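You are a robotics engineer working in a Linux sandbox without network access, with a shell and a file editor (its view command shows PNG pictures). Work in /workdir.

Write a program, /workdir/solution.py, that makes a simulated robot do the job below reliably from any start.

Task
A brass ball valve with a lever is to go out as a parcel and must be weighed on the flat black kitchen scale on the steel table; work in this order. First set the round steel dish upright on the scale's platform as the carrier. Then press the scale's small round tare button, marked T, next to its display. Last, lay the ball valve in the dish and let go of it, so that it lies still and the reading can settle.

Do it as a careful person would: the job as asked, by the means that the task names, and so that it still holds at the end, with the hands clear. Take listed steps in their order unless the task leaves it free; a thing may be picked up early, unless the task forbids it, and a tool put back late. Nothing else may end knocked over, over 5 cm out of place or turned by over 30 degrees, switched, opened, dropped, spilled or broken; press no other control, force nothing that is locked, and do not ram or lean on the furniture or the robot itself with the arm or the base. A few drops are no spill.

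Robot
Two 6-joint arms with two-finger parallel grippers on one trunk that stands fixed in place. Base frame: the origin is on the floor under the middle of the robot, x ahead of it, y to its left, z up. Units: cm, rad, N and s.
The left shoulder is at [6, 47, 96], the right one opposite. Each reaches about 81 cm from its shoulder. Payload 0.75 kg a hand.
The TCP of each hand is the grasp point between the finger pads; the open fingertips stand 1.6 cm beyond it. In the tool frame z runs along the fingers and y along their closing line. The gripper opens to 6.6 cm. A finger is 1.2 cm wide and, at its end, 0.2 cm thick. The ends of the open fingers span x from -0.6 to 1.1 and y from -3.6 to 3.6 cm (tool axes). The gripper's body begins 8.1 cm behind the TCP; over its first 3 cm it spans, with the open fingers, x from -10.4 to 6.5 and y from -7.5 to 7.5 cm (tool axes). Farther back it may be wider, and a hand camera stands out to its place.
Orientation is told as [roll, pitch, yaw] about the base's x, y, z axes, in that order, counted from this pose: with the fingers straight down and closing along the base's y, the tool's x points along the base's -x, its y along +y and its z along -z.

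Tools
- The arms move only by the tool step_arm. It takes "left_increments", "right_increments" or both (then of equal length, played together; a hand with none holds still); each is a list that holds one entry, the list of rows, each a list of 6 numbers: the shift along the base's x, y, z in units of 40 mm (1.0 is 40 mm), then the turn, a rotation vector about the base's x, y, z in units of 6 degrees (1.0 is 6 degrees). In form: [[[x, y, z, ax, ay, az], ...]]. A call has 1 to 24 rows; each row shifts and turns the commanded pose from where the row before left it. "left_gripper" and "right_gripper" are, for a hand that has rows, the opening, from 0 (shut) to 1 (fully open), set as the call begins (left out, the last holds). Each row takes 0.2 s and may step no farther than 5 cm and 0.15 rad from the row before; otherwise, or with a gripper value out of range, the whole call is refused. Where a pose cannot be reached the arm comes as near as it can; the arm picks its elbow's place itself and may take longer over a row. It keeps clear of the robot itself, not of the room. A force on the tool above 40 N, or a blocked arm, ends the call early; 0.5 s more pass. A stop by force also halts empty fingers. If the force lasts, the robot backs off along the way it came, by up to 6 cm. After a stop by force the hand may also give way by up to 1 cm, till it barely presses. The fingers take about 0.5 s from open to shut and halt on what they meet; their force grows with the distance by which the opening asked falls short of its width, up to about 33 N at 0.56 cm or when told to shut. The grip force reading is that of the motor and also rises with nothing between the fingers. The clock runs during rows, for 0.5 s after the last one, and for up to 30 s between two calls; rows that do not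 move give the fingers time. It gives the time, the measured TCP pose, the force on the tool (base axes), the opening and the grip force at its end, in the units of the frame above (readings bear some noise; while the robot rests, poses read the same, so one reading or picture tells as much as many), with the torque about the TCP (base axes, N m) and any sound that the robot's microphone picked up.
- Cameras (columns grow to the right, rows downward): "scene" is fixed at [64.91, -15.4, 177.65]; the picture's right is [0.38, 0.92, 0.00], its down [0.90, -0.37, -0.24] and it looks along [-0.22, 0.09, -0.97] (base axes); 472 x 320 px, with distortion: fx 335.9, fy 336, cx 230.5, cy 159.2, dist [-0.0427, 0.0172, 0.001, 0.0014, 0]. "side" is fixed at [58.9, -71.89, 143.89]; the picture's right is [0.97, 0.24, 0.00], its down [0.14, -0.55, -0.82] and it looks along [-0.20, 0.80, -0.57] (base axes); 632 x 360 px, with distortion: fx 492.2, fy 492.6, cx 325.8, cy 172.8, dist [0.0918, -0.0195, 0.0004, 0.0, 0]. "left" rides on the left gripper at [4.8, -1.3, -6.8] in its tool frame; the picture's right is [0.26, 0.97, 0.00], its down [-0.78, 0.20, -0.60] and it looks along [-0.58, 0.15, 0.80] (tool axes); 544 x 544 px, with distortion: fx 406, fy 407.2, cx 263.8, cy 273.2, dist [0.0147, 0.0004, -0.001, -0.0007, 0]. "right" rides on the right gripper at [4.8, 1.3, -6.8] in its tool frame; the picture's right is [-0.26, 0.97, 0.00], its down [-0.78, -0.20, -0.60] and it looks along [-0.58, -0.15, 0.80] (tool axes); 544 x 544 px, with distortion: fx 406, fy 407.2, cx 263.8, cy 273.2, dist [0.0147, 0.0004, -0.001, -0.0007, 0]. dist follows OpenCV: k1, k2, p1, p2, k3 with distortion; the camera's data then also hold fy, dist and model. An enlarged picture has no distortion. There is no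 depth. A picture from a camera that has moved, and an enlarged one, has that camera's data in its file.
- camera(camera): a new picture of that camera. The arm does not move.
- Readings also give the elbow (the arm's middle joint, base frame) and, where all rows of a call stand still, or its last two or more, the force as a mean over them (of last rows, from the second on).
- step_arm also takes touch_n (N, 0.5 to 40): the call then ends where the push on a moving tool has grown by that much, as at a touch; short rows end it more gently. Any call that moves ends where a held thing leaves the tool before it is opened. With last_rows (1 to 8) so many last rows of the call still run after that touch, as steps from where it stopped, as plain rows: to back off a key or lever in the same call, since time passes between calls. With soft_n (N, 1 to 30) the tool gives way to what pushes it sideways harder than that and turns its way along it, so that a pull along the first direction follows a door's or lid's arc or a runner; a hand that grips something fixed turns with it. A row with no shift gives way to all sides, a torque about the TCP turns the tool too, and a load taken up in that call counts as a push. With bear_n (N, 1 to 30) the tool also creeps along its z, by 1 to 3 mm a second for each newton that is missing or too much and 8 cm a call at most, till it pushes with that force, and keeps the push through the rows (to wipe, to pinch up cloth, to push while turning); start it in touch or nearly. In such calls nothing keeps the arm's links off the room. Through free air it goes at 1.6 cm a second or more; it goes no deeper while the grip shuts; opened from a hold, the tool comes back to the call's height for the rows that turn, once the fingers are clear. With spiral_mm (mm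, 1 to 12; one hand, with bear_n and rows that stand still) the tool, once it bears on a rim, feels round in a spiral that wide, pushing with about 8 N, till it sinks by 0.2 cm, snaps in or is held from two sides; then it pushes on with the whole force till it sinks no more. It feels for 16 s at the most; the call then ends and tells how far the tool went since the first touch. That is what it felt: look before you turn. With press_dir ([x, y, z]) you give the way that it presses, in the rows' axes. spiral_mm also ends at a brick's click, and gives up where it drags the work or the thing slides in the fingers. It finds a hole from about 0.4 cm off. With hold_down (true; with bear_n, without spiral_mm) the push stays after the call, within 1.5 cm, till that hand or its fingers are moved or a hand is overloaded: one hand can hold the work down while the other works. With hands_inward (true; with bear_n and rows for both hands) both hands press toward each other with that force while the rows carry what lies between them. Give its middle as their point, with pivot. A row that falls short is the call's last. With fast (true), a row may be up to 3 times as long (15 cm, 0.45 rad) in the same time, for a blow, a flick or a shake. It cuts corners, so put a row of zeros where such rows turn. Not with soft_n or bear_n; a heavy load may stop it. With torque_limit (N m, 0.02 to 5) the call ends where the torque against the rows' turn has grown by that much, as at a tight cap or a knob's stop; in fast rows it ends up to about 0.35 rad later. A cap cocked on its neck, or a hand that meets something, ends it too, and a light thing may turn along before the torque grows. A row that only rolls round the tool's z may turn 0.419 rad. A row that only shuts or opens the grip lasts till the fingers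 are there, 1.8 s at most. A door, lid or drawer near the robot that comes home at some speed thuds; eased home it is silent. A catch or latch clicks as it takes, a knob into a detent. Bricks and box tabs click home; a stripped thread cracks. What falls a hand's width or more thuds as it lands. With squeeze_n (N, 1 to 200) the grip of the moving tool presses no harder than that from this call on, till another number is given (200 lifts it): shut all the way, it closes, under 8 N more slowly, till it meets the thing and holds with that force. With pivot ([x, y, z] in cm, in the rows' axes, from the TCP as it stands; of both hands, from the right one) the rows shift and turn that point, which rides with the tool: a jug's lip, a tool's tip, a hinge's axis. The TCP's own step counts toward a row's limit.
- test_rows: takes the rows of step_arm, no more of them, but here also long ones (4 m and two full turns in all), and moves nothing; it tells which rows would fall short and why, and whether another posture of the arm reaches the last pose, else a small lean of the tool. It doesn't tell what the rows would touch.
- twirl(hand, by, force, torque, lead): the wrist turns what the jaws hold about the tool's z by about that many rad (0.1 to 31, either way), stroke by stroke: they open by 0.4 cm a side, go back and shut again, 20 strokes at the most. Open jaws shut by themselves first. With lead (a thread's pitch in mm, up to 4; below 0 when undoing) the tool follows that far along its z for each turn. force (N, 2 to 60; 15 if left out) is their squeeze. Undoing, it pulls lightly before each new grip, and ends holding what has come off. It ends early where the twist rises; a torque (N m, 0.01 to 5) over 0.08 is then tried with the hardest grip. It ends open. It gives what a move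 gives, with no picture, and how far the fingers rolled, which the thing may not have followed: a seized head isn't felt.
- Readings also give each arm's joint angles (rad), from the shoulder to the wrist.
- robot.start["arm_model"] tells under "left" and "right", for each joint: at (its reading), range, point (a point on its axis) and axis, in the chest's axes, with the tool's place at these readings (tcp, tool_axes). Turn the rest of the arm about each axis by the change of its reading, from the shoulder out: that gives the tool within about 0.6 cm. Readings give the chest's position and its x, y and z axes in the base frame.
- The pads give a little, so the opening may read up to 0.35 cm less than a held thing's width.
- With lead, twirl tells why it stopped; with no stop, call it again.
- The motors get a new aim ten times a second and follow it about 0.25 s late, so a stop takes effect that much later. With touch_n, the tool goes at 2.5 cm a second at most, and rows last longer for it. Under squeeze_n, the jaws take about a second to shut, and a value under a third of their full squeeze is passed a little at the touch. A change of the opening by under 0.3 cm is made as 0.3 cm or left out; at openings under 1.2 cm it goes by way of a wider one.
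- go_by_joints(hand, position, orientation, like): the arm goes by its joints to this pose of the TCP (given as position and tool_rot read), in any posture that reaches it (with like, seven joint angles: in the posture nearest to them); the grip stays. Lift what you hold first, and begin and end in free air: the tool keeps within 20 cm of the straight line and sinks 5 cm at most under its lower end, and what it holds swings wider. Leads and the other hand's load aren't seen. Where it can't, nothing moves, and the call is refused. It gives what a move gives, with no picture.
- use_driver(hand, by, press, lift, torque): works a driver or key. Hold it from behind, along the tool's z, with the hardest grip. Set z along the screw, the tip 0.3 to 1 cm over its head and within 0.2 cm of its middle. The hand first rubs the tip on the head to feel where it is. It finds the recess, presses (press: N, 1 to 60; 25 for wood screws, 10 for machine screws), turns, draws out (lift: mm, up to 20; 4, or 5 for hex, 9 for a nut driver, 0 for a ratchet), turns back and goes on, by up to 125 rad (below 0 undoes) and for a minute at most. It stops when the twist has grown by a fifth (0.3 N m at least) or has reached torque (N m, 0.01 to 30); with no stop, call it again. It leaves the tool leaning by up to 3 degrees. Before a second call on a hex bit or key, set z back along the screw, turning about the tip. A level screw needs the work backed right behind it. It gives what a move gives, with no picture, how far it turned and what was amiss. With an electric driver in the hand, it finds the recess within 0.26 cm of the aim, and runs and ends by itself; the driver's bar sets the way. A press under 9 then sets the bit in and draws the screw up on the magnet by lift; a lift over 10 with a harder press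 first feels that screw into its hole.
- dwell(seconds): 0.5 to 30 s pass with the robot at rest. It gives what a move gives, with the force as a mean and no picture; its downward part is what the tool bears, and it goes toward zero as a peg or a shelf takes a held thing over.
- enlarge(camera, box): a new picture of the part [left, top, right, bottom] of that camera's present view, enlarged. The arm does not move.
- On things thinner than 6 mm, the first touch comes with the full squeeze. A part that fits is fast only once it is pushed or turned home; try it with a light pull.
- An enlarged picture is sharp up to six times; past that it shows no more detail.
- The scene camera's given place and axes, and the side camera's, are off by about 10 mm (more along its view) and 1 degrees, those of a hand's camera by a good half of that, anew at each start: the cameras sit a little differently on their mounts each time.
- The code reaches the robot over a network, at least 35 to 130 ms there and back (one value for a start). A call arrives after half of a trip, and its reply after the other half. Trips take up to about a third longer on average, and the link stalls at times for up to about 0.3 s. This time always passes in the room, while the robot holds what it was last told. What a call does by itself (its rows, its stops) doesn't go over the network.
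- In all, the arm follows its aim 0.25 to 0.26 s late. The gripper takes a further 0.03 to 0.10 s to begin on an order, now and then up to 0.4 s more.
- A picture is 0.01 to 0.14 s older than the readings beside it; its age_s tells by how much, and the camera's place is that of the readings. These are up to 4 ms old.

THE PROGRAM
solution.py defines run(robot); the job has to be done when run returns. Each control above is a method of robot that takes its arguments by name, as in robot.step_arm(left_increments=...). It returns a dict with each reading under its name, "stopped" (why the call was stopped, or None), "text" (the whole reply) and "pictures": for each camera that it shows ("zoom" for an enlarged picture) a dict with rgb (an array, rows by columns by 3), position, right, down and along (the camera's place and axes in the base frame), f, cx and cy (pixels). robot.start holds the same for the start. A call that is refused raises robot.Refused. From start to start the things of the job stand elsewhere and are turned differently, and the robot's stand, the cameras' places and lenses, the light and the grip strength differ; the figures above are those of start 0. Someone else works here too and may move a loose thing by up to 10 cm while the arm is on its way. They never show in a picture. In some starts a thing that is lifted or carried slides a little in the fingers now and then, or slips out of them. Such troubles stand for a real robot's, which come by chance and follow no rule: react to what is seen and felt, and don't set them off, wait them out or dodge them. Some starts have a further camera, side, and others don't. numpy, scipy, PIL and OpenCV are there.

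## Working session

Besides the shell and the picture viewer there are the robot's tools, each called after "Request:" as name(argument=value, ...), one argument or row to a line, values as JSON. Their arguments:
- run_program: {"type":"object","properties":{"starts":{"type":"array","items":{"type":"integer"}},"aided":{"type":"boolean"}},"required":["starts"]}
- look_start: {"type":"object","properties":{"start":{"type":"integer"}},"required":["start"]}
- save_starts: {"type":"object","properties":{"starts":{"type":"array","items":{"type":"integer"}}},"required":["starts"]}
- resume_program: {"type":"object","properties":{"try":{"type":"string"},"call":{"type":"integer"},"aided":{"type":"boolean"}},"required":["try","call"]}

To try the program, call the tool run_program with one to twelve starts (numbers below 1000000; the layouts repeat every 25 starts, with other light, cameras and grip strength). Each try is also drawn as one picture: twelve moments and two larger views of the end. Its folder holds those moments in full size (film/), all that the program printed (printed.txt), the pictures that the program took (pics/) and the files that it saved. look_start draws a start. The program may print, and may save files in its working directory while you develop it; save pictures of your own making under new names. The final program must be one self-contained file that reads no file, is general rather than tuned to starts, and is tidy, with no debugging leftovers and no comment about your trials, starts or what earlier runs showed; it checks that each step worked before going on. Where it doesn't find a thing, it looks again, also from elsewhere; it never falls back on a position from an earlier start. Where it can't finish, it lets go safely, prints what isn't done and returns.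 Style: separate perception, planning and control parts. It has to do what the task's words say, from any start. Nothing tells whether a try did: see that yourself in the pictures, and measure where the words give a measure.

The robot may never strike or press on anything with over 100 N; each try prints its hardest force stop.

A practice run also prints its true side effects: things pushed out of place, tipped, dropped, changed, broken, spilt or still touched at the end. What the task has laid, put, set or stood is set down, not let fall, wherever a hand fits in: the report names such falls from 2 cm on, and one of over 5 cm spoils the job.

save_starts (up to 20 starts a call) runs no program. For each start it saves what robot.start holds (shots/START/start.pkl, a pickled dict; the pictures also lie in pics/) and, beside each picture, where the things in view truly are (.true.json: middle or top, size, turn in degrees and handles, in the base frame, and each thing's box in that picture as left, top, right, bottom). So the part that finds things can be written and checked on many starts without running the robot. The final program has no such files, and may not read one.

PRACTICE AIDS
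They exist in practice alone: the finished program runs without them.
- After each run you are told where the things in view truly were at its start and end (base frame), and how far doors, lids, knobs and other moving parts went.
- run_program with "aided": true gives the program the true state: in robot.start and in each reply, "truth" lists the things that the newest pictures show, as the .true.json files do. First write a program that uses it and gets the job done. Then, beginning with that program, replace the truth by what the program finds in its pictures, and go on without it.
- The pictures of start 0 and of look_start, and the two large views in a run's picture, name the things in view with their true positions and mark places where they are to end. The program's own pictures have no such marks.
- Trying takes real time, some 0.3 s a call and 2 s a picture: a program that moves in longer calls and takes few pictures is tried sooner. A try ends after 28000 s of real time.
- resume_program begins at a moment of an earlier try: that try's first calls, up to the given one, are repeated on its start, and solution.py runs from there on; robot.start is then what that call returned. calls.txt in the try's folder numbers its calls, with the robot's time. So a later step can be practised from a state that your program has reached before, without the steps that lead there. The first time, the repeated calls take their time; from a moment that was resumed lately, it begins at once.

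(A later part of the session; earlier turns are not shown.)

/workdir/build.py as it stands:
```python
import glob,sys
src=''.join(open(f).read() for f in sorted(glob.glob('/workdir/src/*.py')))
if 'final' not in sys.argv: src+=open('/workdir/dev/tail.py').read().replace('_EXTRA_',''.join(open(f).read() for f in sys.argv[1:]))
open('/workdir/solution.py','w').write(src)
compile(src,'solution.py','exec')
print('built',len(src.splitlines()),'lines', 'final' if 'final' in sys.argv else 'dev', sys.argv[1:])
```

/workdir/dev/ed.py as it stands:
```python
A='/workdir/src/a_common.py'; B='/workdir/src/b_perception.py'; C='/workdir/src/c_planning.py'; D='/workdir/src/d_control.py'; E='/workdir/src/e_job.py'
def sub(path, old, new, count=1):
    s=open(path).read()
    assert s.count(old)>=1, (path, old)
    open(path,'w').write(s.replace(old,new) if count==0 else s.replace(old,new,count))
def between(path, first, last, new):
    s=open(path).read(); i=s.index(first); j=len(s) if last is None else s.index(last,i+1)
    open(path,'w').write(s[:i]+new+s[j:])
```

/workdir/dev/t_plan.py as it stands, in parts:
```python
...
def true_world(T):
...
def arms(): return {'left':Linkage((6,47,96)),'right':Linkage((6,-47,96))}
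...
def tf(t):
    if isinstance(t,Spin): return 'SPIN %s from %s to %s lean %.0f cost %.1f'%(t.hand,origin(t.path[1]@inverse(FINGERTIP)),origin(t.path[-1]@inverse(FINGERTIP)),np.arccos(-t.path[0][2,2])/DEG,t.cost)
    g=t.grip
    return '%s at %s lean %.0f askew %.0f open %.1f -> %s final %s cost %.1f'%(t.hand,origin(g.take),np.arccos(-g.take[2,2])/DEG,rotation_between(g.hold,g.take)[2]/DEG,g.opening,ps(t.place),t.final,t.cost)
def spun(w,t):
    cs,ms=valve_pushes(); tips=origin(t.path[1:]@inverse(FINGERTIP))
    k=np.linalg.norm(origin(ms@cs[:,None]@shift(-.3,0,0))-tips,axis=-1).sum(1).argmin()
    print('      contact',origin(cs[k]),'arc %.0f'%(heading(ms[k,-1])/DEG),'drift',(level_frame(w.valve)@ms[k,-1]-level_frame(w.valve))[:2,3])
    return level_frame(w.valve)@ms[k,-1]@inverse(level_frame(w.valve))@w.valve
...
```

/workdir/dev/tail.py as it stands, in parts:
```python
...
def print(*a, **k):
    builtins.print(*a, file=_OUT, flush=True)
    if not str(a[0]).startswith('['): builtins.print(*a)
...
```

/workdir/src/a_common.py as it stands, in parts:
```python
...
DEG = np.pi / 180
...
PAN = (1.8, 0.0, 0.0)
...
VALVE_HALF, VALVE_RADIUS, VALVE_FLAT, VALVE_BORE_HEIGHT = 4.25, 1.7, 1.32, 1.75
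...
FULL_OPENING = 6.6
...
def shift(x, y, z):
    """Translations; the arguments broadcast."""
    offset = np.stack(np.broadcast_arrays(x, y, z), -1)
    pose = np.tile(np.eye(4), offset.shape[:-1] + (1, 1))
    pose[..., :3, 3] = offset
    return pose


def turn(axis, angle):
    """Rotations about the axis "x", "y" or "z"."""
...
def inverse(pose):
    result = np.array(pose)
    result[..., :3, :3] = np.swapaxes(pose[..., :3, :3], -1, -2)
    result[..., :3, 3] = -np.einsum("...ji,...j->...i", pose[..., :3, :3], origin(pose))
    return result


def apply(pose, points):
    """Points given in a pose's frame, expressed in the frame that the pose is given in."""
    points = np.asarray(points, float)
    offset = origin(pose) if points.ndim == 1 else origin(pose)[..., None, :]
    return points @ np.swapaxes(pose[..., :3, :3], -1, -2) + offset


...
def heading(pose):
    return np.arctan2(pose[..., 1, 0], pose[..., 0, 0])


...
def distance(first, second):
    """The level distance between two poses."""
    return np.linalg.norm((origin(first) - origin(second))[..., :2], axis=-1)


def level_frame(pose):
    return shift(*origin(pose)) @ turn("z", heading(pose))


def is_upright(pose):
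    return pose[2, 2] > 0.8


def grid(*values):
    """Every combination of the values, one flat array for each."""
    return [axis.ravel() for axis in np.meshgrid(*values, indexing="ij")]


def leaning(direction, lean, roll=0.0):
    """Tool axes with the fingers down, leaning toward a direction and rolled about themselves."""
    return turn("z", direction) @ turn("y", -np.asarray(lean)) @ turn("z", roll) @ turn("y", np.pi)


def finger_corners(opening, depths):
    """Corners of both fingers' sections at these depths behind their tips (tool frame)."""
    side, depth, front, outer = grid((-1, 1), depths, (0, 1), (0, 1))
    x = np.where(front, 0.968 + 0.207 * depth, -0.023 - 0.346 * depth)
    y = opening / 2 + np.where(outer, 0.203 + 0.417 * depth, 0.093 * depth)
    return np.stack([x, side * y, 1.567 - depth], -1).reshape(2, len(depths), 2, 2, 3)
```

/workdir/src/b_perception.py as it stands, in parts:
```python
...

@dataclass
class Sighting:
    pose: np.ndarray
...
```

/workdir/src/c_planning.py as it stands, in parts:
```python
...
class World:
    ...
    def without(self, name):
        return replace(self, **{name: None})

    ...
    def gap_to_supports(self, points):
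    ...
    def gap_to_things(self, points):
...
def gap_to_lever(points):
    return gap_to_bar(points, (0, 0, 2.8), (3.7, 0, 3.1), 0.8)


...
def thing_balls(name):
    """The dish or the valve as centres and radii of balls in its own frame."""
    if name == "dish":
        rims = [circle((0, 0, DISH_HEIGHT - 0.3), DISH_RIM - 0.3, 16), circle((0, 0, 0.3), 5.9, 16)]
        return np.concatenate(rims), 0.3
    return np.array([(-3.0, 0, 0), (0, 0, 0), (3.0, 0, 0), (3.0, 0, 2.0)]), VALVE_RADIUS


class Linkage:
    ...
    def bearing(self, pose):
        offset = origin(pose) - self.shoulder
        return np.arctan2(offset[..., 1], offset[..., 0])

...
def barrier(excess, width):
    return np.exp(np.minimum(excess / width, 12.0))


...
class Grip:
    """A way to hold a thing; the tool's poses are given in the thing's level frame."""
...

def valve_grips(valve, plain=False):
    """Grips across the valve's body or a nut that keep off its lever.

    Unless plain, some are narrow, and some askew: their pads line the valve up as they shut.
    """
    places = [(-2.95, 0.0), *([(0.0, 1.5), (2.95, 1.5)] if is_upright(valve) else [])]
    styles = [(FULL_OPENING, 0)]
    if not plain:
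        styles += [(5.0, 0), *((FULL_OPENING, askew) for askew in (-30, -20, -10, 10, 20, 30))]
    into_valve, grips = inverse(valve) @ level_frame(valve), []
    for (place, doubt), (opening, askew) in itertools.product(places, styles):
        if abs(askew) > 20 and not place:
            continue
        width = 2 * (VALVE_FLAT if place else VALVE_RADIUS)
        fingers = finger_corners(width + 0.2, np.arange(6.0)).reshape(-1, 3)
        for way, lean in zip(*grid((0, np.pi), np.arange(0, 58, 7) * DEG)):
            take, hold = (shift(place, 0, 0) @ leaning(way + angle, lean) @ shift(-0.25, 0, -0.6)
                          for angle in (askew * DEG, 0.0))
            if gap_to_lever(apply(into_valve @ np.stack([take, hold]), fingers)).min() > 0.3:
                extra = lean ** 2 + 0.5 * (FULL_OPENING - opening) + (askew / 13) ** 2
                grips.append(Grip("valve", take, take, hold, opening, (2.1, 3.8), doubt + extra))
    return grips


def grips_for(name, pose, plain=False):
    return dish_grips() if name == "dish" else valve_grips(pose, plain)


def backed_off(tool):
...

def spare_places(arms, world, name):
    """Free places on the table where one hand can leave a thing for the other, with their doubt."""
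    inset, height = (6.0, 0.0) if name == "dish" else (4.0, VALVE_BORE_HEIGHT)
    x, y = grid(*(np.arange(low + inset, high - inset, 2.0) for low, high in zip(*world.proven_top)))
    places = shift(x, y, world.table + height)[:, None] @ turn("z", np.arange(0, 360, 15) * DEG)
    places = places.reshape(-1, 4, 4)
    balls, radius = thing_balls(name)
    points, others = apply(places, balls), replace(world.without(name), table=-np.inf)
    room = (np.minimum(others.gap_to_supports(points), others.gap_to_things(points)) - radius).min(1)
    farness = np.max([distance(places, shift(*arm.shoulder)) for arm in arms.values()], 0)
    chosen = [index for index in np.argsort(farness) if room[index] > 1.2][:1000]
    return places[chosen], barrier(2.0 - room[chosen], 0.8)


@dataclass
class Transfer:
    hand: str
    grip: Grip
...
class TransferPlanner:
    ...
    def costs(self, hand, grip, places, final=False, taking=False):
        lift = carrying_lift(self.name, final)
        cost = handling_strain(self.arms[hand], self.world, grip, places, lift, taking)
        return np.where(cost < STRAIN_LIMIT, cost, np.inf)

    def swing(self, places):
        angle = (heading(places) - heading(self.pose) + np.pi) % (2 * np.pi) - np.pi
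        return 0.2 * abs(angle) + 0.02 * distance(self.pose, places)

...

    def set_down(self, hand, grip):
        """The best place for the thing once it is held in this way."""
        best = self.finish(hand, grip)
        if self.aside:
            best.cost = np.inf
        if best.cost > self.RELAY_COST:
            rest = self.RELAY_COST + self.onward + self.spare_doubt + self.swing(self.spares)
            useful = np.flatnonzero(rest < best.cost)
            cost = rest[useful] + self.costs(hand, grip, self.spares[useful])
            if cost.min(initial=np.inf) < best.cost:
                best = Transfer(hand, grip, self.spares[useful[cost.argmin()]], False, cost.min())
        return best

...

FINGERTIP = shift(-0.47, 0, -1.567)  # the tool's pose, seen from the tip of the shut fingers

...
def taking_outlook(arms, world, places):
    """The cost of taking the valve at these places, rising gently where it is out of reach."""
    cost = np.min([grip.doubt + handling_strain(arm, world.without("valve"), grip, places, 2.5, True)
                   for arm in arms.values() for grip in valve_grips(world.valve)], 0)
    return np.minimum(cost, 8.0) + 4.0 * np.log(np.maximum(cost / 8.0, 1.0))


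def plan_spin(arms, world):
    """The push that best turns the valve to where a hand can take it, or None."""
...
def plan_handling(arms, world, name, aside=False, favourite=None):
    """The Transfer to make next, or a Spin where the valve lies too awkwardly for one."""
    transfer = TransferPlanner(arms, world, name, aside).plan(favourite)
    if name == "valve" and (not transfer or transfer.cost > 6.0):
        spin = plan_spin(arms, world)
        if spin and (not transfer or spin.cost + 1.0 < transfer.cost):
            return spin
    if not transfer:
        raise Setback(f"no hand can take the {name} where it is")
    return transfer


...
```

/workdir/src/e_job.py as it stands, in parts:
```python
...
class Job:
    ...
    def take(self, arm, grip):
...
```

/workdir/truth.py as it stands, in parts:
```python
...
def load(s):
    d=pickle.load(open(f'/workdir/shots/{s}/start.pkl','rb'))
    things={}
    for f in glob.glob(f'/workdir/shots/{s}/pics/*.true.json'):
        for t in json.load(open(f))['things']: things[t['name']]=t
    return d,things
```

```bash
cd /workdir && cat > /tmp/e2.py <<'EOF'
exec(open('/workdir/dev/ed.py').read())
between(C,'    def set_down(self, hand, grip):','FINGERTIP =','''    def relay(self, hand, grip):
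        rest = self.onward + self.spare_doubt + self.swing(self.spares)
        useful = np.argsort(rest)[:400]
        cost = self.RELAY_COST + rest[useful] + self.costs(hand, grip, self.spares[useful])
        return Transfer(hand, grip, self.spares[useful[cost.argmin()]], False, cost.min())

    def plan(self, favourite=None):
        """The best transfer from where the thing is, or None; its cost is that of the taking."""
        takes = [(grip.doubt + float(self.costs(hand, grip, level_frame(self.pose), taking=True)),
                  hand, grip) for hand in self.arms for grip in grips_for(self.name, self.pose)]
        takes.sort(key=lambda take: take[0])
        ways = [] if self.aside else [(self.finish, 0.0)]
        ways += [(self.relay, self.RELAY_COST)] if len(self.spares) else []
        best, least = None, np.inf
        for (way, floor), (cost, hand, grip) in itertools.product(ways, takes):
            bonus = 1.5 * (hand == favourite)
            if cost + floor - bonus < least:
                transfer = way(hand, grip)
                if cost + transfer.cost - bonus < least:
                    best, least = replace(transfer, cost=cost), cost + transfer.cost - bonus
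        return best


''')
sub(C,'useful = np.argsort(rest)[:400]','useful = np.argsort(rest)[:max(1, np.isfinite(rest).sum())]')
sub(C,'inset, height = (6.0, 0.0) if name == "dish" else (4.0, VALVE_BORE_HEIGHT)','inset, height = 4.0, 0.0 if name == "dish" else VALVE_BORE_HEIGHT')
EOF
python /tmp/e2.py; cat > /tmp/s2.py <<'E'
exec(open('/workdir/dev/t_plan.py').read().split("if __name__")[0])
s=int(sys.argv[1]); d,T=load(s); w=true_world(T); A=arms()
for placed in (0,1):
    if placed: w.dish=w.scale@shift(*PAN)
    f=level_frame(w.valve); ang=np.arange(-180,180,15)*DEG
    print('placed',placed,'yaw',np.round((heading(f)+ang)/DEG).astype(int))
    for h in A:
        print(h,'d %.1f bearing %.0f'%(distance(f,shift(*A[h].shoulder)),A[h].bearing(f)/DEG),np.round(taking_outlook({h:A[h]},w,f@turn('z',ang))).astype(int))
    for h in A:
        t=plan_spin({h:A[h]},w); print(h,t and tf(t)); t and spun(w,t)
E
python /tmp/s2.py 23
python - <<'E'
import cv2,numpy as np
ims=[cv2.imread(f) for s in (23,13) for f in sorted(__import__('glob').glob(f'/workdir/shots/{s}/pics/*scene.png'))]
cv2.imwrite('/workdir/v/p.png',cv2.resize(np.hstack(ims),None,fx=1.3,fy=1.3))
E
```

```text
placed 0 yaw [-300 -285 -270 -255 -240 -225 -210 -195 -180 -165 -150 -135 -120 -105  -90  -75  -60  -45  -30  -15    0   15   30   45]
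left d 73.7 bearing -36 [48 28 16 11  9  8  8  7  8 10 24 48 48 28 16 10  8  7  7  6  7  9 24 48]
right d 77.8 bearing 40 [13 15 26 45 48 48 48 32 18 14 12 12 13 15 26 45 48 48 48 32 18 14 12 12]
left SPIN left from [-4.55 -0.   -0.2 ] to [ 2.03 -4.21 -0.2 ] lean 52 cost 13.2
      contact [-4.25  0.   -0.2 ] arc 85 drift [-0.94 -2.26]
right SPIN right from [ 4.55  0.   -0.2 ] to [ 3.4  -2.22 -0.2 ] lean 56 cost 16.7
      contact [ 4.25 -0.   -0.2 ] arc -25 drift [0.1  0.78]
placed 1 yaw [-300 -285 -270 -255 -240 -225 -210 -195 -180 -165 -150 -135 -120 -105  -90  -75  -60  -45  -30  -15    0   15   30   45]
left d 73.7 bearing -36 [48 28 16 16 17 15 13 11 11 14 24 48 48 28 16 16 16 15 13 10 11 14 24 48]
right d 77.8 bearing 40 [13 15 26 45 48 48 48 32 18 14 12 12 13 15 26 45 48 48 48 32 18 14 12 12]
left None
right SPIN right from [ 4.55  0.   -0.2 ] to [ 3.4  -2.22 -0.2 ] lean 56 cost 16.7
      contact [ 4.25 -0.   -0.2 ] arc -25 drift [0.1  0.78]
```

View /workdir/v/p.png

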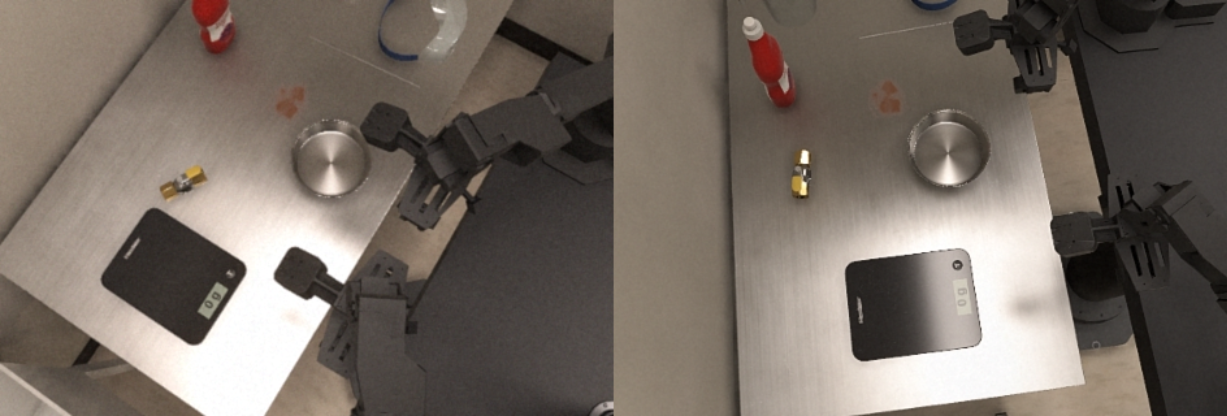

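```bash
cd /workdir && cat > /tmp/e3.py <<'EOF'
exec(open('/workdir/dev/ed.py').read())
between(C,'def valve_grips','def grips_for','''def valve_grips(valve, plain=False):
    """Grips across the valve's body or a nut that keep off its lever.

    Unless plain, some are narrow, some take just the end of a nut to gain reach, and some are
    askew: their pads line the valve up as they shut.
    """
    places = [(-2.95, 0.0), (0.0, 1.5), (2.95, 1.5), *([] if plain else [(-3.85, 3.0), (3.85, 3.0)])]
    styles = [(FULL_OPENING, 0)]
    if not plain:
        styles += [(5.0, 0), *((FULL_OPENING, askew) for askew in (-30, -20, -10, 10, 20, 30))]
    into_valve, grips = inverse(valve) @ level_frame(valve), []
    for (place, doubt), (opening, askew) in itertools.product(places, styles):
        at_end = abs(place) > 3.0
        if (place >= 0 and not is_upright(valve)) or (abs(askew) > 20 and (at_end or not place)):
            continue
        width = 2 * (VALVE_FLAT if place else VALVE_RADIUS)
        fingers = finger_corners(width + 0.2, np.arange(6.0)).reshape(-1, 3)
        ways = [np.pi * (place > 0)] if at_end else [0, np.pi]
        for way, lean in zip(*grid(ways, np.arange(49 * at_end, 58, 7) * DEG)):
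            take, hold = (shift(place, 0, 0) @ leaning(way + angle, lean) @ shift(-0.25, 0, -0.6)
                          for angle in (askew * DEG, 0.0))
            if gap_to_lever(apply(into_valve @ np.stack([take, hold]), fingers)).min() > 0.3:
                extra = lean ** 2 + 0.5 * (FULL_OPENING - opening) + (askew / 13) ** 2
                grips.append(Grip("valve", take, take, hold, opening, (2.1, 3.8), doubt + extra))
    return grips


''')
between(C,'def spare_places','@dataclass\nclass Transfer','''def spare_places(arms, world, name):
    """Free places on the table where one hand can leave a thing for the other, with their doubt."""
    low, high = world.proven_top
    x, y = grid(*(np.arange(first + 4.0, last - 4.0, 2.0) for first, last in zip(low, high)))
    places = shift(x, y, world.table + VALVE_BORE_HEIGHT * (name == "valve"))
    places = (places[:, None] @ turn("z", np.arange(0, 360, 15) * DEG)).reshape(-1, 4, 4)
    balls, radius = thing_balls(name)
    points, others = apply(places, balls), replace(world.without(name), table=-np.inf)
    room = (np.minimum(others.gap_to_supports(points), others.gap_to_things(points)) - radius).min(1)
    overhang = np.maximum(low - points[..., :2], points[..., :2] - high).max((1, 2)) + radius
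    doubt = barrier(2.0 - room, 0.8) + barrier(overhang - 2.0, 1.2)
    farness = np.max([distance(places, shift(*arm.shoulder)) for arm in arms.values()], 0)
    chosen = [index for index in np.argsort(farness) if room[index] > 1.2][:1000]
    return places[chosen], doubt[chosen]


''')
EOF
python /tmp/e3.py; (for s in 3 7 13 15 18 21 22 23 24 2; do echo $s; done | xargs -P 2 -n 1 sh -c 'OMP_NUM_THREADS=1 python dev/t_plan.py $0 > /tmp/p$0.txt 2>&1'; for s in 3 7 13 15 18 21 22 23 24 2; do cat /tmp/p$s.txt; done) | sed 's/  */ /g'; python build.py
```

```text
== 3 scale [57. 8. 86.8] yaw 0 dish [ 41.3 -21.8 85. ] yaw 0 valve [ 75. -17.4 86.75] yaw 46
 dish right at [ 5.2 -4.7 3.35] lean 15 askew -0 open 4.2 -> [39.9 -9.2 85. ] yaw -15 final False cost 0.0 1.6s
 dish left at [-5.2 4.7 3.35] lean 15 askew -0 open 4.2 -> [58.8 8. 86.8] yaw 0 final True cost 0.3 0.2s
 valve right at [-3.3 0.06 0.54] lean 56 askew -10 open 6.6 -> [41.9 -7.2 86.75] yaw 120 final False cost 4.9 1.5s
 valve left at [ 0.14 -0. 0.63] lean 35 askew 0 open 6.6 -> [58.8 8. 89.8] yaw 140 final True cost 2.1 1.3s
== 7 scale [52. 8.9 86.8] yaw 0 dish [ 43.7 -15.1 85. ] yaw 0 valve [67.8 -7.7 86.75] yaw 125
 dish right at [ 3.8 -5.89 3.35] lean 15 askew 0 open 4.2 -> [42.3 -8.5 85. ] yaw -15 final False cost 0.0 0.9s
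 dish left at [-5.2 4.7 3.35] lean 15 askew -0 open 4.2 -> [53.8 8.9 86.8] yaw -10 final True cost 0.7 0.2s
 valve SPIN right from [-3.3 1.62 -0.2 ] to [-3.26 -1.74 -0.2 ] lean 58 cost 16.7 2.8s
 contact [-3.3 1.32 -0.2 ] arc 40 drift [0.52 0.75]
 valve SPIN right from [ 4.55 -0. -0.2 ] to [ 2.29 3.24 -0.2 ] lean 49 cost 5.9 3.8s
 contact [ 4.25 -0. -0.2 ] arc 40 drift [ 1.07 -0.62]
 valve right at [ 4.14 -0. 0.58] lean 49 askew 0 open 6.6 -> [40.3 -6.5 86.75] yaw -60 final False cost 4.9 2.0s
 valve left at [-0.06 0. 0.65] lean 28 askew 0 open 6.6 -> [53.8 8.9 89.8] yaw -60 final True cost 2.1 1.2s
== 13 scale [58.1 8. 86.8] yaw 0 dish [ 48.1 -18.5 85. ] yaw 0 valve [ 75.3 -17.5 86.75] yaw 83
 dish right at [ 2.15 -6.67 3.35] lean 15 askew -0 open 4.2 -> [44.7 -7.9 85. ] yaw -30 final False cost 0.0 0.8s
 dish left at [-6.24 3.2 3.35] lean 15 askew -0 open 4.2 -> [59.9 8. 86.8] yaw -10 final True cost 2.4 0.3s
 valve SPIN right from [-4.55 -0. -0.2 ] to [-0.95 3.95 -0.2 ] lean 52 cost 7.7 2.3s
 contact [-4.25 0. -0.2 ] arc -55 drift [-0.01 1.67]
 valve right at [-3.3 -0.06 0.54] lean 56 askew 10 open 6.6 -> [59.21 7.42 89.8 ] yaw 40 final True cost 6.1 3.3s
== 15 scale [52. 16. 86.8] yaw 0 dish [ 40.9 -13.1 85. ] yaw 0 valve [ 74.1 -15.7 86.75] yaw 42
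 dish right at [ 0.35 -7. 3.35] lean 15 askew 0 open 4.2 -> [43.5 -4.5 85. ] yaw 0 final False cost 0.0 2.0s
 dish left at [-3.2 6.24 3.35] lean 15 askew 0 open 4.2 -> [53.8 16. 86.8] yaw 0 final True cost 0.1 0.3s
 valve SPIN right from [-4.55 -0. -0.2 ] to [-3.4 2.22 -0.2 ] lean 52 cost 6.3 3.3s
 contact [-4.25 0. -0.2 ] arc -25 drift [0.34 0.71]
 valve right at [-4.14 0. 0.58] lean 49 askew 0 open 6.6 -> [39.5 -2.5 86.75] yaw 105 final False cost 7.2 3.7s
 valve left at [-2.89 -0. 0.65] lean 28 askew 0 open 6.6 -> [53.8 16. 89.8] yaw 110 final True cost 0.5 0.8s
== 18 scale [52. 28.6 86.8] yaw 0 dish [39.8 -4.8 85. ] yaw 0 valve [62.6 -5.3 86.75] yaw 162
 dish left at [-1.47 6.85 3.35] lean 15 askew 0 open 4.2 -> [53.8 28.6 86.8] yaw 0 final True cost 0.0 0.2s
 valve SPIN right from [ 4.55 -0. -0.2 ] to [ 2.29 3.24 -0.2 ] lean 41 cost 3.3 4.5s
 contact [ 4.25 -0. -0.2 ] arc 40 drift [ 1.04 -0.67]
 valve right at [ 3.17 -0. 0.61] lean 42 askew 0 open 6.6 -> [40.4 5.8 86.75] yaw -165 final False cost 2.5 2.5s
 valve left at [-2.97 0. 0.65] lean 21 askew 0 open 6.6 -> [53.8 28.6 89.8] yaw -170 final True cost 0.3 1.0s
== 21 scale [52. 7.4 86.8] yaw 0 dish [ 40.6 -18.4 85. ] yaw 0 valve [66.2 -8.5 86.75] yaw -12
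 dish right at [ 3.8 -5.89 3.35] lean 15 askew 0 open 4.2 -> [39.2 -9.8 85. ] yaw 0 final False cost 0.0 0.8s
 dish left at [-3.2 6.24 3.35] lean 15 askew 0 open 4.2 -> [53.8 7.4 86.8] yaw 0 final True cost 0.3 0.2s
 valve right at [-3.22 -0.1 0.58] lean 49 askew 20 open 6.6 -> [37.2 -5.8 86.75] yaw 120 final False cost 4.6 1.7s
 valve left at [-2.81 -0. 0.63] lean 35 askew 0 open 6.6 -> [53.8 7.4 89.8] yaw 130 final True cost 0.6 1.1s
== 22 scale [59.8 8. 86.8] yaw 0 dish [ 39.7 -17.1 85. ] yaw 0 valve [ 68.3 -10.3 86.75] yaw 0
 dish right at [ 2.15 -6.67 3.35] lean 15 askew -0 open 4.2 -> [40.3 -6.5 85. ] yaw 0 final False cost 0.0 2.2s
 dish left at [-5.2 4.7 3.35] lean 15 askew -0 open 4.2 -> [61.6 8. 86.8] yaw 10 final True cost 0.1 0.2s
 valve right at [-3.23 -0.05 0.58] lean 49 askew 10 open 6.6 -> [40.3 -4.5 86.75] yaw -15 final False cost 2.4 1.9s
 valve left at [-3.09 0. 0.63] lean 35 askew 0 open 5.0 -> [62.38 7.55 89.8 ] yaw -30 final True cost 1.4 1.3s
== 23 scale [57.4 18. 86.8] yaw 0 dish [ 44.4 -14.6 85. ] yaw 0 valve [65.4 3.3 86.75] yaw -120
 dish right at [-1.47 -6.85 3.35] lean 15 askew 0 open 4.2 -> [47. -2. 85.] yaw 0 final False cost 0.0 1.5s
 dish left at [-4.7 5.2 3.35] lean 15 askew -0 open 4.2 -> [59.2 18. 86.8] yaw 0 final True cost 0.1 0.2s
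 valve SPIN right from [ 4.55 0. -0.2 ] to [ 3.4 -2.22 -0.2 ] lean 56 cost 13.0 3.5s
 contact [ 4.25 -0. -0.2 ] arc -25 drift [0.1 0.78]
 valve SPIN right from [ 3.3 1.62 -0.2 ] to [ 3.79 -1.72 -0.2 ] lean 58 cost 14.4 3.2s
 contact [ 3.3 1.32 -0.2 ] arc -40 drift [-0.67 0.56]
 valve left at [ 4.14 -0. 0.58] lean 49 askew 0 open 5.0 -> [45. 2. 86.75] yaw 165 final False cost 13.3 3.3s
 valve left at [-2.81 -0. 0.63] lean 35 askew 0 open 6.6 -> [59.2 18. 89.8] yaw 160 final True cost 0.6 0.5s
== 24 scale [52. 2.5 86.8] yaw 0 dish [ 45.6 -23.8 85. ] yaw 0 valve [ 71.8 -30.9 86.75] yaw -52
 dish right at [-4.7 -5.2 3.35] lean 15 askew -0 open 4.2 -> [53.8 2.5 86.8] yaw 0 final True cost 0.1 2.1s
 valve SPIN right from [-4.55 0. -0.2 ] to [-2.29 -3.24 -0.2 ] lean 33 cost 1.6 3.8s
 contact [-4.25 0. -0.2 ] arc 40 drift [ 0.48 -1.14]
 valve right at [-3.17 0. 0.61] lean 42 askew 0 open 5.0 -> [54.49 3.08 89.8 ] yaw 40 final True cost 1.6 2.1s
== 2 scale [52. 23.4 86.8] yaw 0 dish [38.7 -8. 85. ] yaw 0 valve [61.6 7.3 86.75] yaw -44
 dish left at [-3.2 6.24 3.35] lean 15 askew 0 open 4.2 -> [53.8 23.4 86.8] yaw 0 final True cost 0.1 0.3s
 valve left at [-0.21 -0.04 0.61] lean 42 askew 10 open 6.6 -> [53.8 23.4 89.8] yaw -60 final True cost 3.9 0.6s
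built 1710 lines dev []
```

```bash
cd /workdir && python - <<'EOF'
exec(open('/workdir/dev/ed.py').read())
sub(C,'spin.cost + 1.0 < transfer.cost','spin.cost + 1.0 < min(transfer.cost, 9.0)')
EOF
OMP_NUM_THREADS=1 python dev/t_plan.py 23 | sed 's/  */ /g'; python build.py
```

```text
== 23 scale [57.4 18. 86.8] yaw 0 dish [ 44.4 -14.6 85. ] yaw 0 valve [65.4 3.3 86.75] yaw -120
 dish right at [-1.47 -6.85 3.35] lean 15 askew 0 open 4.2 -> [47. -2. 85.] yaw 0 final False cost 0.0 1.6s
 dish left at [-4.7 5.2 3.35] lean 15 askew -0 open 4.2 -> [59.2 18. 86.8] yaw 0 final True cost 0.1 0.2s
 valve right at [ 4.19 -0.12 0.54] lean 56 askew -20 open 6.6 -> [43. 2. 86.75] yaw 180 final False cost 15.6 3.4s
 valve left at [-2.81 -0. 0.63] lean 35 askew 0 open 6.6 -> [59.2 18. 89.8] yaw 170 final True cost 0.6 0.8s
built 1710 lines dev []
```

Request:
run_program(
  starts=[7,13,23],
  aided=true,
)

```text
start 7: the program ran to its end; ended at 394 s after 190 calls; force stops 0; side effects: none; picture: runs/010_start7/film.png
truly, at the start (base frame, cm): steel parts dish middle [43.7, -15.1, 87.1], turned -55.0 degrees; kitchen scale pan top [53.8, 8.9, 86.8], turned -90.0 degrees; kitchen scale tare button middle [43.4, 3.4, 86.9], slid to -0.0 (shut 0.0, open 0.2); ball valve middle [67.8, -7.7, 87.2], turned 125.0 degrees; kitchen scale middle [52.0, 8.9, 85.9], turned -90.0 degrees; ball valve lever middle [66.9, -6.5, 89.8], turned to 0.0 degrees (shut 90.0, open 0.0)
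truly, at the end (base frame, cm): steel parts dish middle [53.1, 8.4, 88.9], turned -63.0 degrees; kitchen scale pan top [53.8, 8.9, 86.8], turned -90.0 degrees; kitchen scale tare button middle [43.4, 3.4, 86.9], slid to -0.0 (shut 0.0, open 0.2); ball valve middle [38.3, -6.6, 87.2], turned 148.0 degrees; ball valve lever middle [37.1, -5.8, 89.8], turned to 0.0 degrees (shut 90.0, open 0.0); stirring rod middle [50.0, -56.5, 85.3], turned 4.0 degrees; kitchen scale middle [52.0, 8.9, 85.9], turned -90.0 degrees; safety goggles middle [44.0, -68.0, 88.7], turned -70.0 degrees
truly, parts that move: kitchen scale tare button slides from 0 (shut) to 2 (open) mm: -0 at the start, -0 to 0.9 on the way, -0 at the end; ball valve lever turns from 90 (shut) to 0 (open) degrees: 0 at the start, 0 to 0 on the way, 0 at the end
Setback: the dish has been moved
   !! heard 88 click
Setback: the valve has been moved
Setback: the valve has been moved
Setback: the valve has been moved
Setback: the valve has been moved
Setback: the valve has been moved
Setback: the valve has been moved
Setback: the valve has been moved
Setback: the valve has been moved
Not done: laying the valve in the dish
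calls 190 clock 393.9 stops 0

start 13: the program ran to its end; ended at 375 s after 202 calls; force stops 0; side effects: none; picture: runs/010_start13/film.png
truly, at the start (base frame, cm): steel parts dish middle [48.1, -18.5, 87.1], turned 87.0 degrees; kitchen scale pan top [59.9, 8.0, 86.8], turned -90.0 degrees; kitchen scale tare button middle [49.5, 2.5, 86.9], slid to -0.0 (shut 0.0, open 0.2); ball valve middle [75.3, -17.5, 87.2], turned 83.0 degrees; stirring rod middle [50.0, -46.5, 85.3], turned 4.0 degrees; kitchen scale middle [58.1, 8.0, 85.9], turned -90.0 degrees; safety goggles middle [44.0, -58.0, 88.7], turned -70.0 degrees; ball valve lever middle [75.5, -16.0, 89.8], turned to 0.0 degrees (shut 90.0, open 0.0); washing-up liquid middle [78.1, -36.0, 96.2], turned -90.0 degrees; lab beaker middle [59.8, -60.0, 89.7], turned 0.0 degrees
truly, at the end (base frame, cm): steel parts dish middle [60.5, 8.1, 88.9], turned 72.0 degrees; kitchen scale pan top [59.9, 8.0, 86.8], turned -90.0 degrees; kitchen scale tare button middle [49.5, 2.5, 86.9], slid to -0.0 (shut 0.0, open 0.2); ball valve middle [61.7, 8.0, 89.8], turned -31.0 degrees; stirring rod middle [50.0, -46.5, 85.3], turned 4.0 degrees; safety goggles middle [44.0, -58.0, 88.7], turned -70.0 degrees
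truly, parts that move: kitchen scale tare button slides from 0 (shut) to 2 (open) mm: -0 at the start, -0 to 2 on the way, -0 at the end; ball valve lever turns from 90 (shut) to 0 (open) degrees: 0 at the start, 0 to 0.4 on the way, 0.4 at the end
Setback: the dish has been moved
   !! heard 107 click
Setback: the right arm was held up: stopped in row 12 (right hand): the held thing left the tool; the commanded pose is now the measured one
Done: the valve lies in the dish on the tared scale.
calls 202 clock 374.7 stops 1

start 23: the program ran to its end; ended at 463 s after 234 calls; force stops 0; side effects: none; picture: runs/010_start23/film.png
truly, at the start (base frame, cm): steel parts dish middle [44.4, -14.6, 87.1], turned 34.0 degrees; kitchen scale pan top [59.2, 18.0, 86.8], turned -90.0 degrees; kitchen scale tare button middle [48.8, 12.5, 86.9], slid to -0.0 (shut 0.0, open 0.2); ball valve middle [65.4, 3.3, 87.2], turned -120.0 degrees; kitchen scale middle [57.4, 18.0, 85.9], turned -90.0 degrees; stirring rod middle [50.0, -36.5, 85.3], turned 4.0 degrees; ball valve lever middle [64.6, 2.0, 89.8], turned to 0.0 degrees (shut 90.0, open 0.0)
truly, at the end (base frame, cm): steel parts dish middle [59.8, 18.3, 88.9], turned 44.0 degrees; kitchen scale pan top [59.2, 18.0, 86.8], turned -90.0 degrees; kitchen scale tare button middle [48.8, 12.5, 86.9], slid to -0.0 (shut 0.0, open 0.2); ball valve middle [43.6, 2.1, 87.2], turned -167.0 degrees; safety goggles middle [44.0, -48.0, 88.7], turned -70.0 degrees; stirring rod middle [50.0, -36.5, 85.3], turned 4.0 degrees; ball valve lever middle [42.1, 1.8, 89.8], turned to 0.0 degrees (shut 90.0, open 0.0); kitchen scale middle [57.4, 18.0, 85.9], turned -90.0 degrees; lab beaker middle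 [59.8, -50.0, 89.7], turned 0.0 degrees
truly, parts that move: kitchen scale tare button slides from 0 (shut) to 2 (open) mm: -0 at the start, -0 to 2 on the way, -0 at the end; ball valve lever turns from 90 (shut) to 0 (open) degrees: 0 at the start, 0 to 0 on the way, 0 at the end
   !! heard 72 click
Setback: the valve has been moved
Setback: the dish has been moved
Setback: the dish has been moved
Setback: the dish has been moved
Setback: the valve has been moved
Setback: the dish has been moved
Setback: the valve has been moved
Setback: the valve has been moved
Setback: the valve has been moved
Not done: laying the valve in the dish
calls 234 clock 462.8 stops 0
```

```bash
cd /workdir && cat > dev/tr.sh <<'E'
#!/bin/bash
# tr.sh RUN FROM TO [grep -v pattern]
awk -v a=$2 -v b=$3 '{ if (match($0,/^\[[0-9]+ /) || match($0,/^\[[0-9]+\]/)) n=substr($0,2,RLENGTH-2)+0; if (n>=a && n<=b) print }' /workdir/runs/$1/trace.txt | grep -v "${4:-zzzz}" | sed 's/  */ /g; s/, view, /,/; s/Sighting//; s/cam \[0. 0. 0.\] //; s/ tilt 0//g; s/ [0-9]*s\]/]/; s/([0-9.]*s) //' | cut -c1-${W:-210}
E
chmod +x dev/tr.sh; dev/tr.sh 010_start7 88 150 'sight(scale\|sight(dish\|survey\|opening\|29\. *-\?33'
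```

```text
[88] feel_down([43.22 3.2 87.74] yaw 130 tilt 15, 0.80) -> True [42.93 3.43 88.84] yaw 130 tilt 14 F [-15.5, 17.3, -0.1] w 0.00
[89] move(1..[43.22 3.2 92.74] yaw 130 tilt 15, 1.00) -> None left err [ 0.02 -0.05 0.31] F [10.9, -13.8, -1.6] w 0.00
[92] display_is_zero() -> True 
[93] sight(valve,False) -> ([67.77 -7.83 86.69] yaw 126 score 0.84) | true [67.8, -7.7, 87.2] yaw 125.0
[93] plan_handling(valve, False) -> Spin(right [-3.3 1.62 -0.2 ] -> [-3.26 -1.74 -0.2 ] lean 58 cost 14.9) 
[93] > inspect(right, valve)
[94] move(2..[ 58.84 -11.74 94.07] yaw -148 tilt 35, 3.00, inf) -> None right err [ 0. -0. -0.19] F [-20.2, -13.0, -1.3] w 6.60
[95] sight(valve,True) -> ([67.63 -7.08 86.51] yaw 125 cam [ 0.62 -0.69 0.29] score 0.94) | true [67.8, -7.7, 87.2] yaw 125.0
[95] plan_handling(valve, False, right) -> Spin(right [-3.3 1.62 -0.2 ] -> [-3.26 -1.74 -0.2 ] lean 58 cost 17.7) 
[95] > spin(right, 7..[-3.41 -0.67 1.03] yaw 98 tilt 58)
[97] move(2..[ 62.74 -15.43 91.99] yaw -137 tilt 58, 3.00, inf) -> None right err [-0.14 0.06 -0.07] F [18.2, 7.6, -7.0] w 0.00
[98] follow(valve, view) -> ([67.01 -6.71 86.11] yaw 126 cam [ 0.07 -0.05 0.01] score 0.93) | true [67.8, -7.7, 87.2] yaw 125.0
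[99] move(1..[ 63.95 -13.52 89.14] yaw -136 tilt 58, 0.80, inf) -> None right err [ 0.14 -0.05 0.02] F [-16.3, -8.2, 6.0] w 0.00
[100] follow(valve, view) -> ([67.06 -6.62 86.16] yaw 128 cam [ 0.01 -0.01 0.01] score 0.95) | true [67.8, -7.7, 87.2] yaw 125.0
[101] move(1..[ 65.54 -12.16 87.19] yaw -134 tilt 58, 0.80, 0.45) -> None right err [-0.2 -0.23 -0.08] F [-17.9, -8.1, 6.2] w 0.00
[102] move(6..[69.67 -8.91 87.19] yaw -134 tilt 58, 0.45) -> None right err [ 0.16 -0.13 -0.11] F [-28.3, -12.3, 5.4] w 0.00
[103] move(2..[ 66.71 -11.94 91.64] yaw -134 tilt 58, 1.00) -> None right err [0.12 0.25 0.15] F [24.0, 10.5, -6.2] w 0.00
[106] sight(valve,False) -> ([68.32 -7.1 86.69] yaw 168 score 0.93) | true [68.5, -6.9, 87.2] yaw 168.0
[106] plan_handling(valve, False) -> Spin(right [ 4.55 -0. -0.2 ] -> [ 2.29 3.24 -0.2 ] lean 54 cost 5.1) 
[106] > inspect(right, valve)
[107] move(2..[ 59.41 -11.04 94.07] yaw -147 tilt 35, 3.00, inf) -> None right err [-0.05 -0.14 0.11] F [-21.9, -13.8, -2.3] w 6.59
[108] sight(valve,True) -> ([68.22 -5.96 86.61] yaw 171 cam [ 1.43 -0.82 1.04] score 0.90) | true [68.5, -6.9, 87.2] yaw 168.0
[108] plan_handling(valve, False, right) -> Spin(right [ 4.55 -0. -0.2 ] -> [ 2.29 3.24 -0.2 ] lean 49 cost 6.2) 
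[108] > spin(right, 7..[3.03 3.71 1.18] yaw 32 tilt 49)
[110] move(2..[57.58 -6.83 92.88] yaw -157 tilt 49, 3.00, inf) -> None right err [0.07 0.13 0.25] F [3.6, 3.9, 6.3] w 0.00
[111] follow(valve, view) -> ([67.93 -5.91 86.61] yaw 171 cam [0.03 0.01 0.02] score 0.93) | true [68.5, -6.9, 87.2] yaw 168.0
[112] move(1..[59.2 -5.91 90.08] yaw -157 tilt 49, 0.80, inf) -> None right err [-0.15 0.08 -0.18] F [-16.4, -15.1, 3.9] w 0.00
[113] follow(valve, view) -> ([67.82 -5.59 86.62] yaw 176 cam [ 0.02 -0. 0.02] score 0.81) | true [68.5, -6.9, 87.2] yaw 168.0
[114] move(1..[60.61 -5.51 87.81] yaw -152 tilt 49, 0.80, 0.45) -> None right err [-0.19 -0.05 -0.22] F [-15.9, -13.8, 3.9] w 0.00
[115] move(6..[64.52 -9.06 87.81] yaw -152 tilt 49, 0.45) -> None right err [0.07 0.13 0.06] F [-22.0, -13.6, 3.2] w 0.00
[116] move(2..[ 61.18 -10.82 92.89] yaw -152 tilt 49, 1.00) -> None right err [ 0.13 -0.2 0.07] F [19.8, 14.3, -5.7] w 0.00
[119] sight(valve,False) -> ([69.85 -7.62 86.69] yaw -159 score 0.93) | true [69.9, -7.5, 87.2] yaw -161.0
[119] plan_handling(valve, False) -> Transfer(right Grip(valve at [ 4.14 -0. 0.58] lean 49 askew 0 open 6.6) to [37.95 -5.47 86.69] yaw 150 final False cost 5.0) 
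[119] > inspect(right, valve)
[120] move(2..[ 60.36 -11.73 93.2 ] yaw -148 tilt 40, 3.00, inf) -> None right err [-0.29 0.13 -0.18] F [-20.0, -13.3, -1.4] w 6.60
[121] sight(valve,True) -> ([69.07 -6.75 86.67] yaw -157 cam [ 0.54 -0.31 0.43] score 0.93) | true [69.9, -7.5, 87.2] yaw -161.0
[121] plan_handling(valve, False, right) -> Transfer(right Grip(valve at [ 4.14 -0. 0.58] lean 49 askew 0 open 6.6) to [37.95 -5.47 86.69] yaw 150 final False cost 4.9) 
[121] > take(right, Grip(valve at [ 4.14 -0. 0.58] lean 49 askew 0 open 6.6))
[122] move(2..[61.79 -9.86 92.33] yaw -157 tilt 49, 3.00, inf) -> None right err [ 0.15 -0.22 0.03] F [4.4, 3.3, 6.5] w 6.60
[123] follow(valve, view) -> ([69.09 -6.49 86.72] yaw -156 cam [ 0.08 -0.01 0.05] score 0.90) | true [69.9, -7.5, 87.2] yaw -161.0
[124] move(1..[63.75 -8.84 89.59] yaw -156 tilt 49, 0.80, inf) -> None right err [-0.03 0.01 -0.12] F [-20.5, -14.6, 1.7] w 6.60
[125] follow(valve, view) -> ([69.07 -6.53 86.7 ] yaw -158 cam [ 0.02 -0.04 0.03] score 0.88) | true [69.9, -7.5, 87.2] yaw -161.0
[126] move(1..[65.25 -8.11 87.28] yaw -158 tilt 49, 0.80, 0.45) -> None right err [ 0.03 -0.01 0.05] F [-21.3, -18.1, 2.4] w 6.60
[128] move(1..[65.25 -8.11 89.78] yaw -158 tilt 49, 0.70) -> None right err [ 0.01 -0.17 -0.18] F [-1.9, -2.5, -12.6] w 2.56| true [69.8, -7.5, 89.4] yaw -160.0 tilt 1
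[128] > put(right, Grip(valve at [ 4.14 -0. 0.58] lean 49 askew 0 open 6.6), [37.95 -5.47 86.69] yaw 150, False)
[130] move(2..[34.37 -3.4 89.78] yaw 150 tilt 49, 1.60, 0.70) -> None right err [-0.13 0.16 0.52] F [-6.9, -25.3, -1.7] w 2.56| true [38.1, -6.4, 89.5] yaw 148.0 tilt 1
[130] > set_down(right, Grip(valve at [ 4.14 -0. 0.58] lean 49 askew 0 open 6.6), [34.37 -3.4 87.28] yaw 150 tilt 49)
[138] feel_down([34.37 -3.4 85.78] yaw 150 tilt 49, 0.60) -> True [34.52 -3.39 87.9 ] yaw 149 tilt 49 F [-0.3, 6.3, 8.8] w 2.56
[141] move(1..[31.23 -1.54 92.99] yaw 149 tilt 49, 1.00) -> None right err [-0.03 -0.05 -0.09] F [0.8, -2.6, -9.0] w 6.56
[143] sight(valve,False) -> ([38.22 -6.76 86.69] yaw 151 score 0.89) | true [38.3, -6.6, 87.2] yaw 148.0
[143] plan_handling(valve, False) -> Transfer(left Grip(valve at [-2.81 -0.02 0.63] lean 35 askew -10 open 6.6) to [52.85 8.37 89.81] yaw 150 final True cost 1.3) 
[143] > inspect(left, valve)
[144] move(2..[34.09 -1.07 97.13] yaw 121 tilt 15, 3.00, inf) -> None left err [-0. 0.14 -0.09] F [-11.7, 19.8, -6.3] w 6.56
[145] sight(valve,True) -> ([38.19 -6.81 86.69] yaw 148 cam [ 0.15 -0.5 0.2 ] score 0.98) | true [38.3, -6.6, 87.2] yaw 148.0
[145] plan_handling(valve, False, left) -> Transfer(left Grip(valve at [-2.81 -0. 0.63] lean 35 askew 0 open 6.6) to [52.85 8.37 89.81] yaw 150 final True cost 1.1) 
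[145] > take(left, Grip(valve at [-2.81 -0. 0.63] lean 35 askew 0 open 6.6))
[146] move(2..[38.14 -6.78 93.22] yaw 148 tilt 35, 3.00, inf) -> None left err [-0. 0.09 -0.04] F [-10.3, 21.5, -1.3] w 6.56
Setback: the valve has been moved
[149] sight(valve,False) -> ([38.18 -6.85 86.69] yaw 150 score 0.90) | true [38.3, -6.6, 87.2] yaw 148.0
[149] plan_handling(valve, False) -> Transfer(left Grip(valve at [-2.81 -0. 0.63] lean 35 askew 0 open 6.6) to [52.85 8.37 89.81] yaw 150 final True cost 1.3) 
[149] > inspect(left, valve)
[150] move(2..[34.06 -1.15 97.13] yaw 121 tilt 15, 3.00, inf) -> None left err [-0.17 0.12 -0.01] F [-10.1, 19.2, -4.7] w 6.56
```

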